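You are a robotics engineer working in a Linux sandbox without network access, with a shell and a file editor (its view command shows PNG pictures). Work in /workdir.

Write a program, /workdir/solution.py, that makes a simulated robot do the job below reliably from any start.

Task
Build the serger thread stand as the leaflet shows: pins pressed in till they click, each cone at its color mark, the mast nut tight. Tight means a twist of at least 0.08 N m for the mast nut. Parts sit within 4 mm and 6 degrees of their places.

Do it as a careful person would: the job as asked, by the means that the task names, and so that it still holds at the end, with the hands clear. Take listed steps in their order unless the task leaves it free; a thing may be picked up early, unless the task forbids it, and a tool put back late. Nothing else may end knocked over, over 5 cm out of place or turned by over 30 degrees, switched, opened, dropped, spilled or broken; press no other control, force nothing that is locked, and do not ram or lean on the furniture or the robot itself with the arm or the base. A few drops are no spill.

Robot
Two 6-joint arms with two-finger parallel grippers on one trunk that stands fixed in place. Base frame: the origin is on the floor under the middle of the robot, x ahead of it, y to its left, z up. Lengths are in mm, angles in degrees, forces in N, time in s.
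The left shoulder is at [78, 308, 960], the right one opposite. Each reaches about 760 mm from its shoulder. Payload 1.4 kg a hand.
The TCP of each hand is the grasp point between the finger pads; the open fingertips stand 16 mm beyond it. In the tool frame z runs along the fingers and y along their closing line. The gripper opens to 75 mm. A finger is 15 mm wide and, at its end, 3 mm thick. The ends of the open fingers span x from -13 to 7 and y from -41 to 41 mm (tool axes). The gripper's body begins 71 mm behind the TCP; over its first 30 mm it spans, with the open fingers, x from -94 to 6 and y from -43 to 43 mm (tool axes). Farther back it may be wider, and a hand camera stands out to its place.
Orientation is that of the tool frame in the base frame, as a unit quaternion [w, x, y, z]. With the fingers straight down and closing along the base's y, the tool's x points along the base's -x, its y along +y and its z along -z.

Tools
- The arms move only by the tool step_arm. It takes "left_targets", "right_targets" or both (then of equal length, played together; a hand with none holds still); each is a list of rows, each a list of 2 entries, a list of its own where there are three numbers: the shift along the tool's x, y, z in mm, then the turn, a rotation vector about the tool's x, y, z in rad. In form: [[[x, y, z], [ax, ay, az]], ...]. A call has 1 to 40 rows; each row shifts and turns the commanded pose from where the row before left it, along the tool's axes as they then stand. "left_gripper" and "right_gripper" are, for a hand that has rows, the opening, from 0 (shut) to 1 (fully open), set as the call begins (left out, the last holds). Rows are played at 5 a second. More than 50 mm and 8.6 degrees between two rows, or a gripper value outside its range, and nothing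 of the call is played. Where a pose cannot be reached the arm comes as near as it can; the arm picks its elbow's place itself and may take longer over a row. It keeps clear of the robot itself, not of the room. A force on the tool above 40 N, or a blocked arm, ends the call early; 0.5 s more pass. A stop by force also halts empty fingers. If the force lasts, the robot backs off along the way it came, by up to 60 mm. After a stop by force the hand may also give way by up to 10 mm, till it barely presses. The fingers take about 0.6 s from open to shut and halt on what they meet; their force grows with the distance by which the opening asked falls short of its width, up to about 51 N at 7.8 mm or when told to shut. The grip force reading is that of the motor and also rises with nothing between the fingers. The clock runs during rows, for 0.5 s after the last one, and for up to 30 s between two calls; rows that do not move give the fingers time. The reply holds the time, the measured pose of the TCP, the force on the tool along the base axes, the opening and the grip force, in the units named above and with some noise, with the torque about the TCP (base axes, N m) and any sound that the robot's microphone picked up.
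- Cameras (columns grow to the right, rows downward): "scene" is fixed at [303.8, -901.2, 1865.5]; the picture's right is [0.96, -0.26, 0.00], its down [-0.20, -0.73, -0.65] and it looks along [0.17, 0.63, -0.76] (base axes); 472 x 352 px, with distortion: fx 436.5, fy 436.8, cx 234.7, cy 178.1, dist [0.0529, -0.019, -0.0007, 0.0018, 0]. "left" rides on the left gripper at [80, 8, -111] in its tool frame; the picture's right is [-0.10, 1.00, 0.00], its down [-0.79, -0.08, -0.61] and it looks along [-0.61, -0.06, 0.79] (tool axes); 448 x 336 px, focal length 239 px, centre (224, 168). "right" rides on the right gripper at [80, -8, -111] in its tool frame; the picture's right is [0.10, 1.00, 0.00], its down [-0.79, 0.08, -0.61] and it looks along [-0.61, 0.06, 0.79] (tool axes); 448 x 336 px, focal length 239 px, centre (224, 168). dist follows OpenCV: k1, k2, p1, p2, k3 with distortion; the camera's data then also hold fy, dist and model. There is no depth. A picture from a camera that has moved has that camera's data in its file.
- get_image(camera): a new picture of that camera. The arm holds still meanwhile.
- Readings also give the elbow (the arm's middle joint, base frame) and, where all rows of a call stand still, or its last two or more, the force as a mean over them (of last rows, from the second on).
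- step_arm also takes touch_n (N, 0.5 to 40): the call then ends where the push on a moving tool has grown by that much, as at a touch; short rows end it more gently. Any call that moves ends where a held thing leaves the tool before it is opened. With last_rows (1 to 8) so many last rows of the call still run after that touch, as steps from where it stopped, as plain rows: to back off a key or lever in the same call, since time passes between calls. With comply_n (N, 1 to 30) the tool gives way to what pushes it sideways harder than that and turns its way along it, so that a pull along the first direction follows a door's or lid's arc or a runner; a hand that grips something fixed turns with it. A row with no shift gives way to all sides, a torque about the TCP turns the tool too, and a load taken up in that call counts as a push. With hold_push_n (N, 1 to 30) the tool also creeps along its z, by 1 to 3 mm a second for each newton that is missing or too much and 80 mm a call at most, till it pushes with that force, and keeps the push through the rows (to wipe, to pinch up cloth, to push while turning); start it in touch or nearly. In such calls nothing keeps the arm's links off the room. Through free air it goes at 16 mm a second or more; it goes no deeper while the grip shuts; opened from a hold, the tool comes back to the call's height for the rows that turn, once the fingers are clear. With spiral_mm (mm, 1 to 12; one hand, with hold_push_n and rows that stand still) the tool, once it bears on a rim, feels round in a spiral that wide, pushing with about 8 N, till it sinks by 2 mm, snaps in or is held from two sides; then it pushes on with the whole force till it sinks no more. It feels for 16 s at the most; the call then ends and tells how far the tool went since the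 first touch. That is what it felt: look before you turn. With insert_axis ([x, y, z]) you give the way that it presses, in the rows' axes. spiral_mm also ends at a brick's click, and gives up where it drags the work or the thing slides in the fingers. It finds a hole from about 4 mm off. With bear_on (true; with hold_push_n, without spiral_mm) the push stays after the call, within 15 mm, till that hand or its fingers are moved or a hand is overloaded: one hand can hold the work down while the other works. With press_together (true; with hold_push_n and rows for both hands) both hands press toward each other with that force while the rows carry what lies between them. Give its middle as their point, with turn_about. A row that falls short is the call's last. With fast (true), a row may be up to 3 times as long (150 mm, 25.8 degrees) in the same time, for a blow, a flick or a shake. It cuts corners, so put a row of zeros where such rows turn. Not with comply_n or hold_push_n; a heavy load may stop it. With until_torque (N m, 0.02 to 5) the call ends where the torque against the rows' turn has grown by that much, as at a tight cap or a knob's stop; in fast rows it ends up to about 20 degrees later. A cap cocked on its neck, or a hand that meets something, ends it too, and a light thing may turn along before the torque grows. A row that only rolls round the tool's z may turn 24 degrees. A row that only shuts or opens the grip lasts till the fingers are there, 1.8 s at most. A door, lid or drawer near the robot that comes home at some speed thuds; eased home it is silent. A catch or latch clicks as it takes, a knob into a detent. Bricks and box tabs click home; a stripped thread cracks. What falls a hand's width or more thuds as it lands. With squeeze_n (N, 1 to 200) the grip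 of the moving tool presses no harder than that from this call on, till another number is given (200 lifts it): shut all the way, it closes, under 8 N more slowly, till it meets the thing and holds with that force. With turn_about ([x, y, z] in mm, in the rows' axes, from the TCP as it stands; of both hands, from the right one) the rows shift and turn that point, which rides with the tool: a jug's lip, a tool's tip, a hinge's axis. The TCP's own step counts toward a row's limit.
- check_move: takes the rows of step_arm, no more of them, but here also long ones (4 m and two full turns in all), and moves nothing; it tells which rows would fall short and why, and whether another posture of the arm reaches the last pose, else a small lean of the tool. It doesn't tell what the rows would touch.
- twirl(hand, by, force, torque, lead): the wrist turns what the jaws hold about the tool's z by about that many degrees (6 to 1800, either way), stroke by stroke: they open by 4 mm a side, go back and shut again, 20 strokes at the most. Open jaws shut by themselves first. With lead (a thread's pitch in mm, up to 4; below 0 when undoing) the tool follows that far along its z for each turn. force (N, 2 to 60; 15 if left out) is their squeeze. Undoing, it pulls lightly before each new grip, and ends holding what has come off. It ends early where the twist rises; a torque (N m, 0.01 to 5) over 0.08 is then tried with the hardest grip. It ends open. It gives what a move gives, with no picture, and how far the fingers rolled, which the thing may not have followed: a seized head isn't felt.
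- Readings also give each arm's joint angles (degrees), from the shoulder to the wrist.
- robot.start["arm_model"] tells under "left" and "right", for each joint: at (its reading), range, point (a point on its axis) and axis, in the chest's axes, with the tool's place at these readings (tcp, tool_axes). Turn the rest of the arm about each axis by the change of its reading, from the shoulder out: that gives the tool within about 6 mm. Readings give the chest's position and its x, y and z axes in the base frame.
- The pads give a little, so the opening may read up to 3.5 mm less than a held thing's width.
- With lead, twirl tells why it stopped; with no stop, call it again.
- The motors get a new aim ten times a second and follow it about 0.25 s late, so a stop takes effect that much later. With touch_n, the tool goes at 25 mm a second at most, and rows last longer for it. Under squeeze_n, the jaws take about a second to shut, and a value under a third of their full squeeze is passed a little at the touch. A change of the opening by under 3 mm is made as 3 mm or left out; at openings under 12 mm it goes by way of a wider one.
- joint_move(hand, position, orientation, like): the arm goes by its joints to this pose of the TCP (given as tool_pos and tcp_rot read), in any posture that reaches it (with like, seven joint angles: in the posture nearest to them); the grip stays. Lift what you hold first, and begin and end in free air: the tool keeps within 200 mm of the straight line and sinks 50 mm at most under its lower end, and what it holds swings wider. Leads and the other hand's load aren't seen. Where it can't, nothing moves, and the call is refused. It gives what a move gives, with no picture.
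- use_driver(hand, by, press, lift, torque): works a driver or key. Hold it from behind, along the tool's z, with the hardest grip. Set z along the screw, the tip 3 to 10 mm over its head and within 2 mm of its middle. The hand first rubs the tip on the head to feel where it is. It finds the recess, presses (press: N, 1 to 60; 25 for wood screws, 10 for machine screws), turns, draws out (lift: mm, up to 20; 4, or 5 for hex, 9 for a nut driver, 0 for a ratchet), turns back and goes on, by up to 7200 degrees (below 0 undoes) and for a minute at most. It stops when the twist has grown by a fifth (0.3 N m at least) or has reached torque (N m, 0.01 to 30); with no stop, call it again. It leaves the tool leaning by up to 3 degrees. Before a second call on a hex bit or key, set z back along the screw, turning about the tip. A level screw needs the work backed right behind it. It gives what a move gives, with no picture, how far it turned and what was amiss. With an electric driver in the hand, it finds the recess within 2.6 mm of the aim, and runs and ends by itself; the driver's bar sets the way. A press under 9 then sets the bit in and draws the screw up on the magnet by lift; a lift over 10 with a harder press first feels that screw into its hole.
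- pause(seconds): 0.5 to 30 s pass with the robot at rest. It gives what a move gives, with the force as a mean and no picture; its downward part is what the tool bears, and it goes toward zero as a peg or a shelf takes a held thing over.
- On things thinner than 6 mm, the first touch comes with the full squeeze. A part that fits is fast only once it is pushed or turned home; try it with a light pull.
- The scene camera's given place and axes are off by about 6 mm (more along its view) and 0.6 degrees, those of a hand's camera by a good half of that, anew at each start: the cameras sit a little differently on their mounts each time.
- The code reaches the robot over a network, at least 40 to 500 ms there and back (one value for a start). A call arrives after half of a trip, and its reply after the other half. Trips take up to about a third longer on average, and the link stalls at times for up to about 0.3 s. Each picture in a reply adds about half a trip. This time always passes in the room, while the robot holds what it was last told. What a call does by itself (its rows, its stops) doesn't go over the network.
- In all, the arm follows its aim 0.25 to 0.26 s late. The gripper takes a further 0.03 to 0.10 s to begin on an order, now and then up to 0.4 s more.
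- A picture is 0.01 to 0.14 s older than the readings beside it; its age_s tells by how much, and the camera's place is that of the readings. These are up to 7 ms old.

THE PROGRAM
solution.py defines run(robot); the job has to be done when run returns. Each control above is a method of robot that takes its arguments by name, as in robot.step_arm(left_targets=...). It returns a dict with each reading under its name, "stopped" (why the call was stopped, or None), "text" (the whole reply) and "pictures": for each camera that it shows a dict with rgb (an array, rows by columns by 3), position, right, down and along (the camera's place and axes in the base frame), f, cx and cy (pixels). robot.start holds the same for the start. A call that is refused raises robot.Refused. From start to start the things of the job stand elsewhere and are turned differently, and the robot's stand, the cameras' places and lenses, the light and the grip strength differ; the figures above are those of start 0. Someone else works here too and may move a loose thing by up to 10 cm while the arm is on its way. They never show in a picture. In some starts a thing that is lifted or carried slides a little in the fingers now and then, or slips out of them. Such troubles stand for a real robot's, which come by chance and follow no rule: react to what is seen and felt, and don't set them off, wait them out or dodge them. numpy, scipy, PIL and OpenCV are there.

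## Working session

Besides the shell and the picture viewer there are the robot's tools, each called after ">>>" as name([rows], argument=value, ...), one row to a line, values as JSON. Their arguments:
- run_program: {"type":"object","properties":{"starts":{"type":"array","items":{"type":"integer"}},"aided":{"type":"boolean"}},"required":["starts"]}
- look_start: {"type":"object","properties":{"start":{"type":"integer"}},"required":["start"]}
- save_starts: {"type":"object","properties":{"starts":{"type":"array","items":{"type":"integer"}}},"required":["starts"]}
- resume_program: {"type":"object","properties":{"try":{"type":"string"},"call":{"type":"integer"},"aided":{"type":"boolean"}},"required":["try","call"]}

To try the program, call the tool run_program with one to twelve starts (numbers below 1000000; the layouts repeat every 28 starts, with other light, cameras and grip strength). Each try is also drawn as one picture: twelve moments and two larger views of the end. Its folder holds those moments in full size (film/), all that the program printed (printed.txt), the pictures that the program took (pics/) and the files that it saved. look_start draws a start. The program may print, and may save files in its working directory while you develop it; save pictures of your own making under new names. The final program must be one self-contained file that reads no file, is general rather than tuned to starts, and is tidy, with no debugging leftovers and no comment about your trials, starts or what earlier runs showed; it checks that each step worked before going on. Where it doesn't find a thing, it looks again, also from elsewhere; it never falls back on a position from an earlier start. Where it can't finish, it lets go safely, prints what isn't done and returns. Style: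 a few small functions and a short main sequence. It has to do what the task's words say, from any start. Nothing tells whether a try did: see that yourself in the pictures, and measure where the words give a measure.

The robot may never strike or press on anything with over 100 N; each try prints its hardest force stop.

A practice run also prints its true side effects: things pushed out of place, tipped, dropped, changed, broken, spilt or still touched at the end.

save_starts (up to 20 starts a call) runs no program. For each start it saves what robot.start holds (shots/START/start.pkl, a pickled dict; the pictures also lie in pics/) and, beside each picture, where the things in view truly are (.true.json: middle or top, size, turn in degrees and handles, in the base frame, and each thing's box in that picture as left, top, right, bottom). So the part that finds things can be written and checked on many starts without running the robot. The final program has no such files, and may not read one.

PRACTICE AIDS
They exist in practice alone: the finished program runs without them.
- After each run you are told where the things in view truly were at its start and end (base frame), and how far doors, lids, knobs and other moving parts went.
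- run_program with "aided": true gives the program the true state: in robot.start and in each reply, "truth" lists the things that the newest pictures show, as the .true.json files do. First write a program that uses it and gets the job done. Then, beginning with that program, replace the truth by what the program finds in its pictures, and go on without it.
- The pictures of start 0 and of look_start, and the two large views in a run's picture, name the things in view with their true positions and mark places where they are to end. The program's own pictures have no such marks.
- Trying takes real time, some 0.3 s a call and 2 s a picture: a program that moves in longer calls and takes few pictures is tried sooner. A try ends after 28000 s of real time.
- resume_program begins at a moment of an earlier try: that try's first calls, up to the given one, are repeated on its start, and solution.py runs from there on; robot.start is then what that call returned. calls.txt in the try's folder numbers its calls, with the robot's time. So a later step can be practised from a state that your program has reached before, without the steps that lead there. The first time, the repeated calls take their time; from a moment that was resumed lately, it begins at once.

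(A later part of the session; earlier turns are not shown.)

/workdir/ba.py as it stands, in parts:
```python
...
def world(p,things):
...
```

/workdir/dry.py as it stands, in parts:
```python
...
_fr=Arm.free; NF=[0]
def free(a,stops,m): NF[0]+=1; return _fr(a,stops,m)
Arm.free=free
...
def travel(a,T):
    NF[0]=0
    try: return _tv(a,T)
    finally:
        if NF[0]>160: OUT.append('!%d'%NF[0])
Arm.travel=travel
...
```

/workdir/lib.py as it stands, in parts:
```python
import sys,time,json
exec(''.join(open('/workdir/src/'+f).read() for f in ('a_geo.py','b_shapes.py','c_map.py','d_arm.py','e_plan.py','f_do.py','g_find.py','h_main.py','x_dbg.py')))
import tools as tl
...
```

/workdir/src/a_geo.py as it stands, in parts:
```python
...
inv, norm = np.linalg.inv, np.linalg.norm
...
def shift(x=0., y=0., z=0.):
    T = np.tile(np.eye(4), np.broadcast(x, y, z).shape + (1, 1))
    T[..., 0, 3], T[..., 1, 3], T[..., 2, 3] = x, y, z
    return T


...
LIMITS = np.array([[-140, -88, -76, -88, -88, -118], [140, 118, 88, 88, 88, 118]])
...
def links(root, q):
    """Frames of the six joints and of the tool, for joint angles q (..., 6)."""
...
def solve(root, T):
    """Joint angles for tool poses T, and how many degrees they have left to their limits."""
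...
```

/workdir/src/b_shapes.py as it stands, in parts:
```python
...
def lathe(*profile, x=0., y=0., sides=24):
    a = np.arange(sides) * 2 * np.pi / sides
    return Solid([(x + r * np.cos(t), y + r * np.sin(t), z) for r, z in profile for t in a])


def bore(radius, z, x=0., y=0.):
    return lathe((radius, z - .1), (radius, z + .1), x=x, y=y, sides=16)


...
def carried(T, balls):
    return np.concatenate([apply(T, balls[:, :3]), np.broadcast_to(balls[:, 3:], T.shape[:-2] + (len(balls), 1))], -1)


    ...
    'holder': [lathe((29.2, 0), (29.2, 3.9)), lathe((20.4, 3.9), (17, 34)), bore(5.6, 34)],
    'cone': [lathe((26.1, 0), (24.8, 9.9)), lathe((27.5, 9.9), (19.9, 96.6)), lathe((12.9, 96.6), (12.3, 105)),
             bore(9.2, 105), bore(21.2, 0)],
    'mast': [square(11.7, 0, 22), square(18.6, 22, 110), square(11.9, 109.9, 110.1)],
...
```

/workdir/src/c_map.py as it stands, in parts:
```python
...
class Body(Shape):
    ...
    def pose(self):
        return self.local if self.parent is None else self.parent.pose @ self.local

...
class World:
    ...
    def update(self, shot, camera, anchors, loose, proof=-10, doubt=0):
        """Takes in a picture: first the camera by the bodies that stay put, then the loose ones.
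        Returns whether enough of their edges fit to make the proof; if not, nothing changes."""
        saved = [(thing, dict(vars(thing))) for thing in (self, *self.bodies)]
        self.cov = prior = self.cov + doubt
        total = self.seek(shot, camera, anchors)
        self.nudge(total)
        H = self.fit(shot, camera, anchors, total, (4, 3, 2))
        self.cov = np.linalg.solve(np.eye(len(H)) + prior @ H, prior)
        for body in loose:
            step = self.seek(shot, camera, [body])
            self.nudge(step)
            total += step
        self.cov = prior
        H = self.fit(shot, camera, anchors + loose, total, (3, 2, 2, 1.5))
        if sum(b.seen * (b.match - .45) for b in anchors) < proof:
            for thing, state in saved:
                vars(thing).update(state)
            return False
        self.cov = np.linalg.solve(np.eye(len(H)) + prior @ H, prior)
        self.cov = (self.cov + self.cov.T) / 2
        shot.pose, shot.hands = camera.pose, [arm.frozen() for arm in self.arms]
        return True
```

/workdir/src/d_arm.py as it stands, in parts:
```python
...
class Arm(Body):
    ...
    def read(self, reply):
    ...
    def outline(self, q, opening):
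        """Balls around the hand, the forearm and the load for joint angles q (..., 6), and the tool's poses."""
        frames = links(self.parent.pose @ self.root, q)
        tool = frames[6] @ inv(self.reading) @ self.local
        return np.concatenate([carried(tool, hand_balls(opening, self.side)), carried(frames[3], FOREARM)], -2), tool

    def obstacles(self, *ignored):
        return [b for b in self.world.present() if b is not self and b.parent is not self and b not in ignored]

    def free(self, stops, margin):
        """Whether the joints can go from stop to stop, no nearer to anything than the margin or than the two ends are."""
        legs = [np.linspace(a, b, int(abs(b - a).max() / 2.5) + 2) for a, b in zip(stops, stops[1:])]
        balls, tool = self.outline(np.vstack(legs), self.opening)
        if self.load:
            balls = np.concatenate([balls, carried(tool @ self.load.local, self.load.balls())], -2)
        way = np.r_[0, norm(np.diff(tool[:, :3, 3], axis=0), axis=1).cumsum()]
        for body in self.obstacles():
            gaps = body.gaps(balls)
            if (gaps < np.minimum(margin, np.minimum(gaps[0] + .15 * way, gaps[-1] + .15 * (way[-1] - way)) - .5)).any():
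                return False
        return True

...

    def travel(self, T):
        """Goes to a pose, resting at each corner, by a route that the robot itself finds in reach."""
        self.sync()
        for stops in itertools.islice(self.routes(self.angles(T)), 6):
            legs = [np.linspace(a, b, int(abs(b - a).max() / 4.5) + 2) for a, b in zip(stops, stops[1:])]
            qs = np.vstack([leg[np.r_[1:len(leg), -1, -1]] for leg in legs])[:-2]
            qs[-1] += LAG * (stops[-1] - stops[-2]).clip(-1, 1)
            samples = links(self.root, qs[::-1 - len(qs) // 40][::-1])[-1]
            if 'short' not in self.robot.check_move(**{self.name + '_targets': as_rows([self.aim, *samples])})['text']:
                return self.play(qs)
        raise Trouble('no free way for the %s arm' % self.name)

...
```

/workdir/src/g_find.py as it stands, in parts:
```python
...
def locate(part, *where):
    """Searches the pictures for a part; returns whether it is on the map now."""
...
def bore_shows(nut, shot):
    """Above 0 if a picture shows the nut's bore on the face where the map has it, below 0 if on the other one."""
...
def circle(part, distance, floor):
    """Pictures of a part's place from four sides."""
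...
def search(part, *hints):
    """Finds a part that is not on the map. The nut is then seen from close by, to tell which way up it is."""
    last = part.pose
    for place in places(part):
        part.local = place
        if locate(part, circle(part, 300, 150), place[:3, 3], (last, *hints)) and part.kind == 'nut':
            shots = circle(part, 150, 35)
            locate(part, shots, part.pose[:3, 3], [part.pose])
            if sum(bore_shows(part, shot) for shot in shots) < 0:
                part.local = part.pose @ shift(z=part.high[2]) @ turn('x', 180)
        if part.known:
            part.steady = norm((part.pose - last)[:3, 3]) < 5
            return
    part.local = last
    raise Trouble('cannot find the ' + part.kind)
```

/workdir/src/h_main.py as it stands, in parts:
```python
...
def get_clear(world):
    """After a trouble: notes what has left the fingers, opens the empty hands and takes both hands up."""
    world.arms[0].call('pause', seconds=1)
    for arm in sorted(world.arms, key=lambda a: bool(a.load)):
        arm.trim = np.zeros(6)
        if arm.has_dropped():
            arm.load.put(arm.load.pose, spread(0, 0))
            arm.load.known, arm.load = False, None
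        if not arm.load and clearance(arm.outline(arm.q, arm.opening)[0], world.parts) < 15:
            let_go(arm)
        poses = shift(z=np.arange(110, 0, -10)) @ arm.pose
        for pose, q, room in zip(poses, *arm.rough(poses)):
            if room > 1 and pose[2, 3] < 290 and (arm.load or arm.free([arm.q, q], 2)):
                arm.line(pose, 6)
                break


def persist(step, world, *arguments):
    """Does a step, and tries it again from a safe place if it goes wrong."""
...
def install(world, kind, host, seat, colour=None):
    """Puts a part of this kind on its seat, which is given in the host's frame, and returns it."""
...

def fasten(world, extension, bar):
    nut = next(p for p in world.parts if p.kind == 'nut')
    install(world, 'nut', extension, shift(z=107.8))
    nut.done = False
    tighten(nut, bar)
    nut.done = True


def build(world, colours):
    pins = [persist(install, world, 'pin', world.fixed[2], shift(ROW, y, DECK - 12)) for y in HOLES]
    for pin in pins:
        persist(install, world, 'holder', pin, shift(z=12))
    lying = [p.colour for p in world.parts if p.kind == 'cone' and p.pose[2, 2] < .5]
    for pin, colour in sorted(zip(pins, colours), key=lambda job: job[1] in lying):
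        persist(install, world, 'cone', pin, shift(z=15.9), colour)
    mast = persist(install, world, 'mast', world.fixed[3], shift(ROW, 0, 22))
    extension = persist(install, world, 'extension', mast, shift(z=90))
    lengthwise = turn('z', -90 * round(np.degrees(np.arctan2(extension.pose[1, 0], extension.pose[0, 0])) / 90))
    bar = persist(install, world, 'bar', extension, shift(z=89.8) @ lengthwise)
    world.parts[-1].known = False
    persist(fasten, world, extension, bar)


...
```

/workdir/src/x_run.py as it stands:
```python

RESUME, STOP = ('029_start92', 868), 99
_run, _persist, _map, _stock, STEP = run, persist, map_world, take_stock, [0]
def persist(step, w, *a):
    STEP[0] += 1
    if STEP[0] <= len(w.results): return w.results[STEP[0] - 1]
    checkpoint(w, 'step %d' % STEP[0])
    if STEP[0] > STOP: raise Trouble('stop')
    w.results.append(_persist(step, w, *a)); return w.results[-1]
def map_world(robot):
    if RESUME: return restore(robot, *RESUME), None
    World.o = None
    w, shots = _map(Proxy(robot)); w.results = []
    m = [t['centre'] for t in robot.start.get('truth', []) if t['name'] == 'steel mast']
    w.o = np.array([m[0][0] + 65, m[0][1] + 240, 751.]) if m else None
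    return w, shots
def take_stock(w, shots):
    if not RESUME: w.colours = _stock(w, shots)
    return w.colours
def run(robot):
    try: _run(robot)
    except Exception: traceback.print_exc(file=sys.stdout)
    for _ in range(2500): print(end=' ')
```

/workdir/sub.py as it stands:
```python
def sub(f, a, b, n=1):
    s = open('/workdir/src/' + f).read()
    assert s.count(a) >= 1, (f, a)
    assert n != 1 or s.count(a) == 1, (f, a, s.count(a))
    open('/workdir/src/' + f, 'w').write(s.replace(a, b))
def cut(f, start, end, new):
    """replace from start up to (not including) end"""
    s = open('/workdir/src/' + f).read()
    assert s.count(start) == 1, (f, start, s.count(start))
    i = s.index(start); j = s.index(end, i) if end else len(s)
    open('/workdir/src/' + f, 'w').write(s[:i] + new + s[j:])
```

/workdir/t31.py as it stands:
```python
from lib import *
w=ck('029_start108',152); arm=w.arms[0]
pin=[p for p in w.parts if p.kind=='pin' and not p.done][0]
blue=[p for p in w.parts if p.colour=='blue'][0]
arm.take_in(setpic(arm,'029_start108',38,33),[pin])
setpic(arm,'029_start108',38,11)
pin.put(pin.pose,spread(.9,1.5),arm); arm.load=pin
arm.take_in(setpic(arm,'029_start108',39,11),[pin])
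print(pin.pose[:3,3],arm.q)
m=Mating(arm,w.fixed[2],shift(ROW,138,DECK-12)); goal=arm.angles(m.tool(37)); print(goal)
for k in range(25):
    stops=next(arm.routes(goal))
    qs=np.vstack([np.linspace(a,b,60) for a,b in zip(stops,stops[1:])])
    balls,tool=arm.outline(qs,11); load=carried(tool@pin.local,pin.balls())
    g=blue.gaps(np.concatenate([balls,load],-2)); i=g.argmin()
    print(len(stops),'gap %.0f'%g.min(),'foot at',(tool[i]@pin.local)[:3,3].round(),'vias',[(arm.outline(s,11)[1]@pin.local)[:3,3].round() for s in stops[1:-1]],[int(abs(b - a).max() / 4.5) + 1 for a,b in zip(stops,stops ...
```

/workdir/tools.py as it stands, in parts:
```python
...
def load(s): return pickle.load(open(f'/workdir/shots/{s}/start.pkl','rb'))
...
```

```bash
cd /workdir && export OMP_NUM_THREADS=1 OPENBLAS_NUM_THREADS=1 && pkill -f dry.py; cat dry0.txt dry1.txt | grep -c . ; grep -h "\[" dry0.txt dry1.txt; python - <<'E'
from sub import *
cut('d_arm.py',"    def free(self, stops, margin):","    def travel(self, T):",'''    def free(self, a, b, ends, margin):
        """Whether the joints can go straight from a to b with this margin, or near a route's ends with theirs."""
        balls, tool = self.outline(np.vstack([ends, np.linspace(a, b, int(abs(b - a).max() / 2.5) + 2)]), self.opening)
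        if self.load:
            balls = np.concatenate([balls, carried(tool @ self.load.local, self.load.balls())], -2)
        away = norm(tool[:, None, :3, 3] - tool[:2, :3, 3], axis=2)
        return all((gaps > (gaps[:2] + .15 * away).min(1).clip(None, margin) - .5).all()
                   for gaps in (body.gaps(balls) for body in self.obstacles()))

    def routes(self, goal):
        """Lists of joint angles that lead to the goal without touching anything: straight, or by ever wider ways."""
        random, ends, reached = self.world.random, np.array([self.q, goal]), ([self.q], [goal])
        if self.free(*ends, ends, 30):
            yield ends
        for attempt in range(300):
            size, margin = 40 + attempt % 100 * 2, 30 - attempt / 20
            lifts = shift(*(random.normal(size=(3, 2)) * size * .4 + [[-.3 * size], [0], [size]]))
            vias = solve(self.root, lifts @ links(self.root, ends)[-1])[0] + random.normal(size=(2, 6)) * size * .08
            for k, via in enumerate(vias.clip(np.maximum(LIMITS[0] + 6, (-180, -180, -55, -180, -180, -180)), LIMITS[1] - 6)):
                if self.free(ends[k], via, ends, margin):
                    reached[k].append(via)
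                    for other in reached[1 - k][-6:]:
                        if self.free(via, other, ends, margin):
                            yield [self.q, other, via, goal] if k else [self.q, via, other, goal]
                            break

''')
sub('d_arm.py',"vias.clip(np.maximum(LIMITS[0] + 6, (-180, -180, -55, -180, -180, -180)), LIMITS[1] - 6)","vias.clip(LIMITS[0] + (6, 6, 21, 6, 6, 6), LIMITS[1] - 7)")
sub('h_main.py',"arm.free([arm.q, q], 2)","arm.free(arm.q, q, (arm.q, q), 2)")
sub('b_shapes.py',"""[lathe((26.1, 0), (24.8, 9.9)), lathe((27.5, 9.9), (19.9, 96.6)), lathe((12.9, 96.6), (12.3, 105)),
             bore(9.2, 105), bore(21.2, 0)]""","""[lathe((26.1, 0), (25, 8)), lathe((25, 8), (27.5, 11), (20.3, 92.5), (13.4, 96.8)),
             lathe((13.2, 96.6), (12.3, 105)), bore(9.2, 105), bore(21.2, 0)]""")
sub('c_map.py',"""        if sum(b.seen * (b.match - .45) for b in anchors) < proof:""","""        witnesses = anchors + [b for b in loose if b.parent is None and b.match > .45]
        if sum(b.seen * (b.match - .45) for b in witnesses) < proof:""")
cut('g_find.py',"        if locate(part, circle(part, 300, 150)","                part.local = part.pose @ shift(z=part.high","""        shots = circle(part, 300, 150)
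        if locate(part, shots, place[:3, 3], (last, *hints)) and part.kind == 'nut':
            close = circle(part, 150, 35)
            locate(part, close + shots * (len(close) < 2), part.pose[:3, 3], [part.pose])
            if sum(bore_shows(part, shot) for shot in close) < 0:
""")
sub('h_main.py',"def fasten(world, extension, bar):","def fasten(world, bar):")
sub('h_main.py',"install(world, 'nut', extension, shift(z=107.8))","install(world, 'nut', bar, shift(z=18))")
sub('h_main.py',"persist(fasten, world, extension, bar)","persist(fasten, world, bar)")
sub('x_short.py',"persist(fasten, world, extension, bar)","persist(fasten, world, bar)")
sub('x_run.py',"('029_start92', 868), 99","None, 99")
s=open('dry.py').read().replace("def free(a,stops,m): NF[0]+=1; return _fr(a,stops,m)","def free(a,*r): NF[0]+=1; NF[1:]=[r[-1]]; return _fr(a,*r)").replace("if NF[0]>160: OUT.append('!%d'%NF[0])","if NF[1]<26: OUT.append('!%d/%d'%(NF[0],NF[1]))")
open('dry.py','w').write(s)
E
python t31.py | cut -c1-150 | head -12
(python dry.py $(seq 0 13) > dry0.txt 2>&1 &) ; timeout 560 python dry.py $(seq 14 27) > dry1.txt 2>&1; cat dry0.txt dry1.txt
```

```text
18
18 16 56s p95 p99 p82 p98 h98 h92 h96 h87 c93 c98 c84 c95 m91 !203 e93 b38> !601 [Trouble: no free way for the left arm] R [Trouble: cannot bring the bar to its place with this grip] b39> v1 c44 n71 v1 t90/-0.7
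[-72.53 319.77  37.9 ] [ 7.97 21.94 15.01 34.14 -3.06  6.9 ]
[-14.56  51.56 -35.73  54.57  -1.49   0.11]
4 gap 30 foot at [-62. 237.  60.] vias [array([-82., 273.,  55.]), array([-38., 135.,  64.])] [3, 8, 3]
4 gap 33 foot at [-37. 226. 117.] vias [array([-137.,  313.,   81.]), array([ 17.,  95., 138.])] [4, 16, 5]
4 gap 35 foot at [-73. 320.  38.] vias [array([-148.,  277.,   61.]), array([  6., 142., 116.])] [3, 11, 4]
4 gap 35 foot at [-73. 320.  38.] vias [array([-138.,  318.,  112.]), array([ 46., 137., 148.])] [5, 15, 3]
4 gap 29 foot at [-30. 218. 111.] vias [array([-70., 258., 149.]), array([-29., 213., 104.])] [4, 10, 4]
4 gap 33 foot at [-39. 223.  98.] vias [array([-85., 301., 106.]), array([-18., 119.,  74.])] [3, 8, 4]
4 gap 35 foot at [-73. 320.  38.] vias [array([-140.,  277.,   78.]), array([-13., 135., 123.])] [4, 12, 4]
4 gap 35 foot at [-42. 222.  86.] vias [array([-93., 290.,  80.]), array([-1., 64., 78.])] [3, 10, 3]
4 gap 35 foot at [-73. 320.  38.] vias [array([-69., 289., 132.]), array([ 11., 162., 163.])] [4, 12, 4]
4 gap 35 foot at [-73. 320.  38.] vias [array([-98., 346., 147.]), array([ 57., 118., 116.])] [4, 15, 4]
0 16 48s p81 p90 p75 p96 h96 h91 h89 h94 R h94 c90 c93 c94 R c97 c95 m91 !263/24 e90 b36> v1 c44 n69 R n68 v1 t75/-0.4
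1 16 47s p83 p98 p81 p97 h96 h89 h92 h79 R h97 c92 c96 c79 c96 m93 !306/23 e91 b36> v1 c44 n72 v1 t75/-0.6
2 16 48s p98 p99 p95 p99 h96 h92 h95 h97 !344/23 R h97 c98 c94 c99 c55> m86 !300/24 e84 b38> v1 c43 n67 v1 t105/-0.7
3 16 51s p98 p100 p95 p99 h97 h94 h94 h62 !344/24 c99 c94 c99 c61> m91 !295/24 e91 b39> v1 c44 n72 v1 t105/-0.7
4 16 55s p97 p99 p91 p99 h98 h96 h95 h86 !300/24 c95 c98 c99 c60> m93 !306/24 e95 b39> v1 c44 n80 R n75 v1 t105/-0.7
5 16 52s p95 p99 p82 p98 h95 h93 h93 h85 c98 c89 c98 c58> m93 !246/25 e93 b37> v1 c44 n77 v1 t90/-0.7
6 16 62s p98 p98 p86 p98 h95 h71 h94 h95 R h97 c96 c98 c98 c39> m84 !221/25 e81 b36> v1 c44 n67 v1 t90/-0.6
7 16 58s p99 p100 p97 p99 h94 h82 h93 h78 R h97 !576/20 c98 c98 c96 c55> R c99 m88 !243/25 e86 b37> v1 c44 n58 v1 t105/-0.8
8 16 59s p97 p99 p85 p99 h98 h93 h93 h64 c98 c85 c99 c60> m93 !296/24 e95 b39> v1 c44 n73 R n75 v1 t105/-0.7
9 16 52s p98 p100 p95 p99 h97 h95 h95 h77 !306/24 c97 c98 c93 c99 m91 !353/23 e91 b40> v1 c43 n66 v1 t105/-0.7
14 16 43s p96 p98 p78 p99 h96 h91 h93 h95 R h97 c94 c94 c86 c98 m89 !239/25 e88 b34> v1 c44 n69 v1 t75/-0.6
15 16 59s p98 p98 p86 p98 h95 h69 h93 h96 !223/25 R h97 c97 c90 c97 c37> m84 !276/25 e81 b37> v1 c44 n64 v0 t90/-0.6
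16 16 46s p85 p76 p81 p95 h97 h88 h86 h95 R h94 c87 c93 c71 R c96 c94 m93 !254/24 e91 b36> v1 c44 n60 R n69 v1 t75/-0.6
17 16 49s p97 p99 p85 p99 h97 h95 h96 h82 !375/23 c95 c98 c85 c99 m93 !367/23 e95 b41> v1 c42 n71 v1 t105/-0.7
18 16 43s p95 p99 p82 p98 h98 h92 h96 h87 c93 c98 c84 c95 m93 !208/25 e93 b37> v1 c44 n71 v1 t90/-0.7
19 16 51s p98 p100 p95 p99 h97 h94 h95 h79 !371/24 c97 c99 c94 c99 m91 !304/24 e91 b39> v1 c44 n81 R n76 v1 t105/-0.7
20 16 40s p83 p98 p81 p97 h97 h89 h97 h60 c92 c96 c83 c96 m93 !297/24 e91 b37> v1 c44 n73 R n72 v1 t75/-0.6
21 16 41s p83 p98 p81 p97 h96 h94 h95 h60 c91 c97 c83 c97 m93 !243/25 e91 b35> v1 c44 n80 R n72 v1 t75/-0.6
22 16 49s p97 p99 p88 p99 h97 h92 h95 h69 !317/24 c95 c98 c88 c53> m90 !284/24 e90 b39> v1 c44 n76 v1 t90/-0.7
23 16 42s p98 p98 p86 p98 h95 h67 h88 h93 R h97 c95 c97 c91 c98 m84 !231/25 e81 b37> v1 c44 n64 v0 t90/-0.6
24 16 58s p96 p98 p78 p99 h94 h81 h93 h85 R h97 c87 c97 c86 c98 m89 !253/25 e88 b38> v1 c44 n28> v1 t75/-0.6
```

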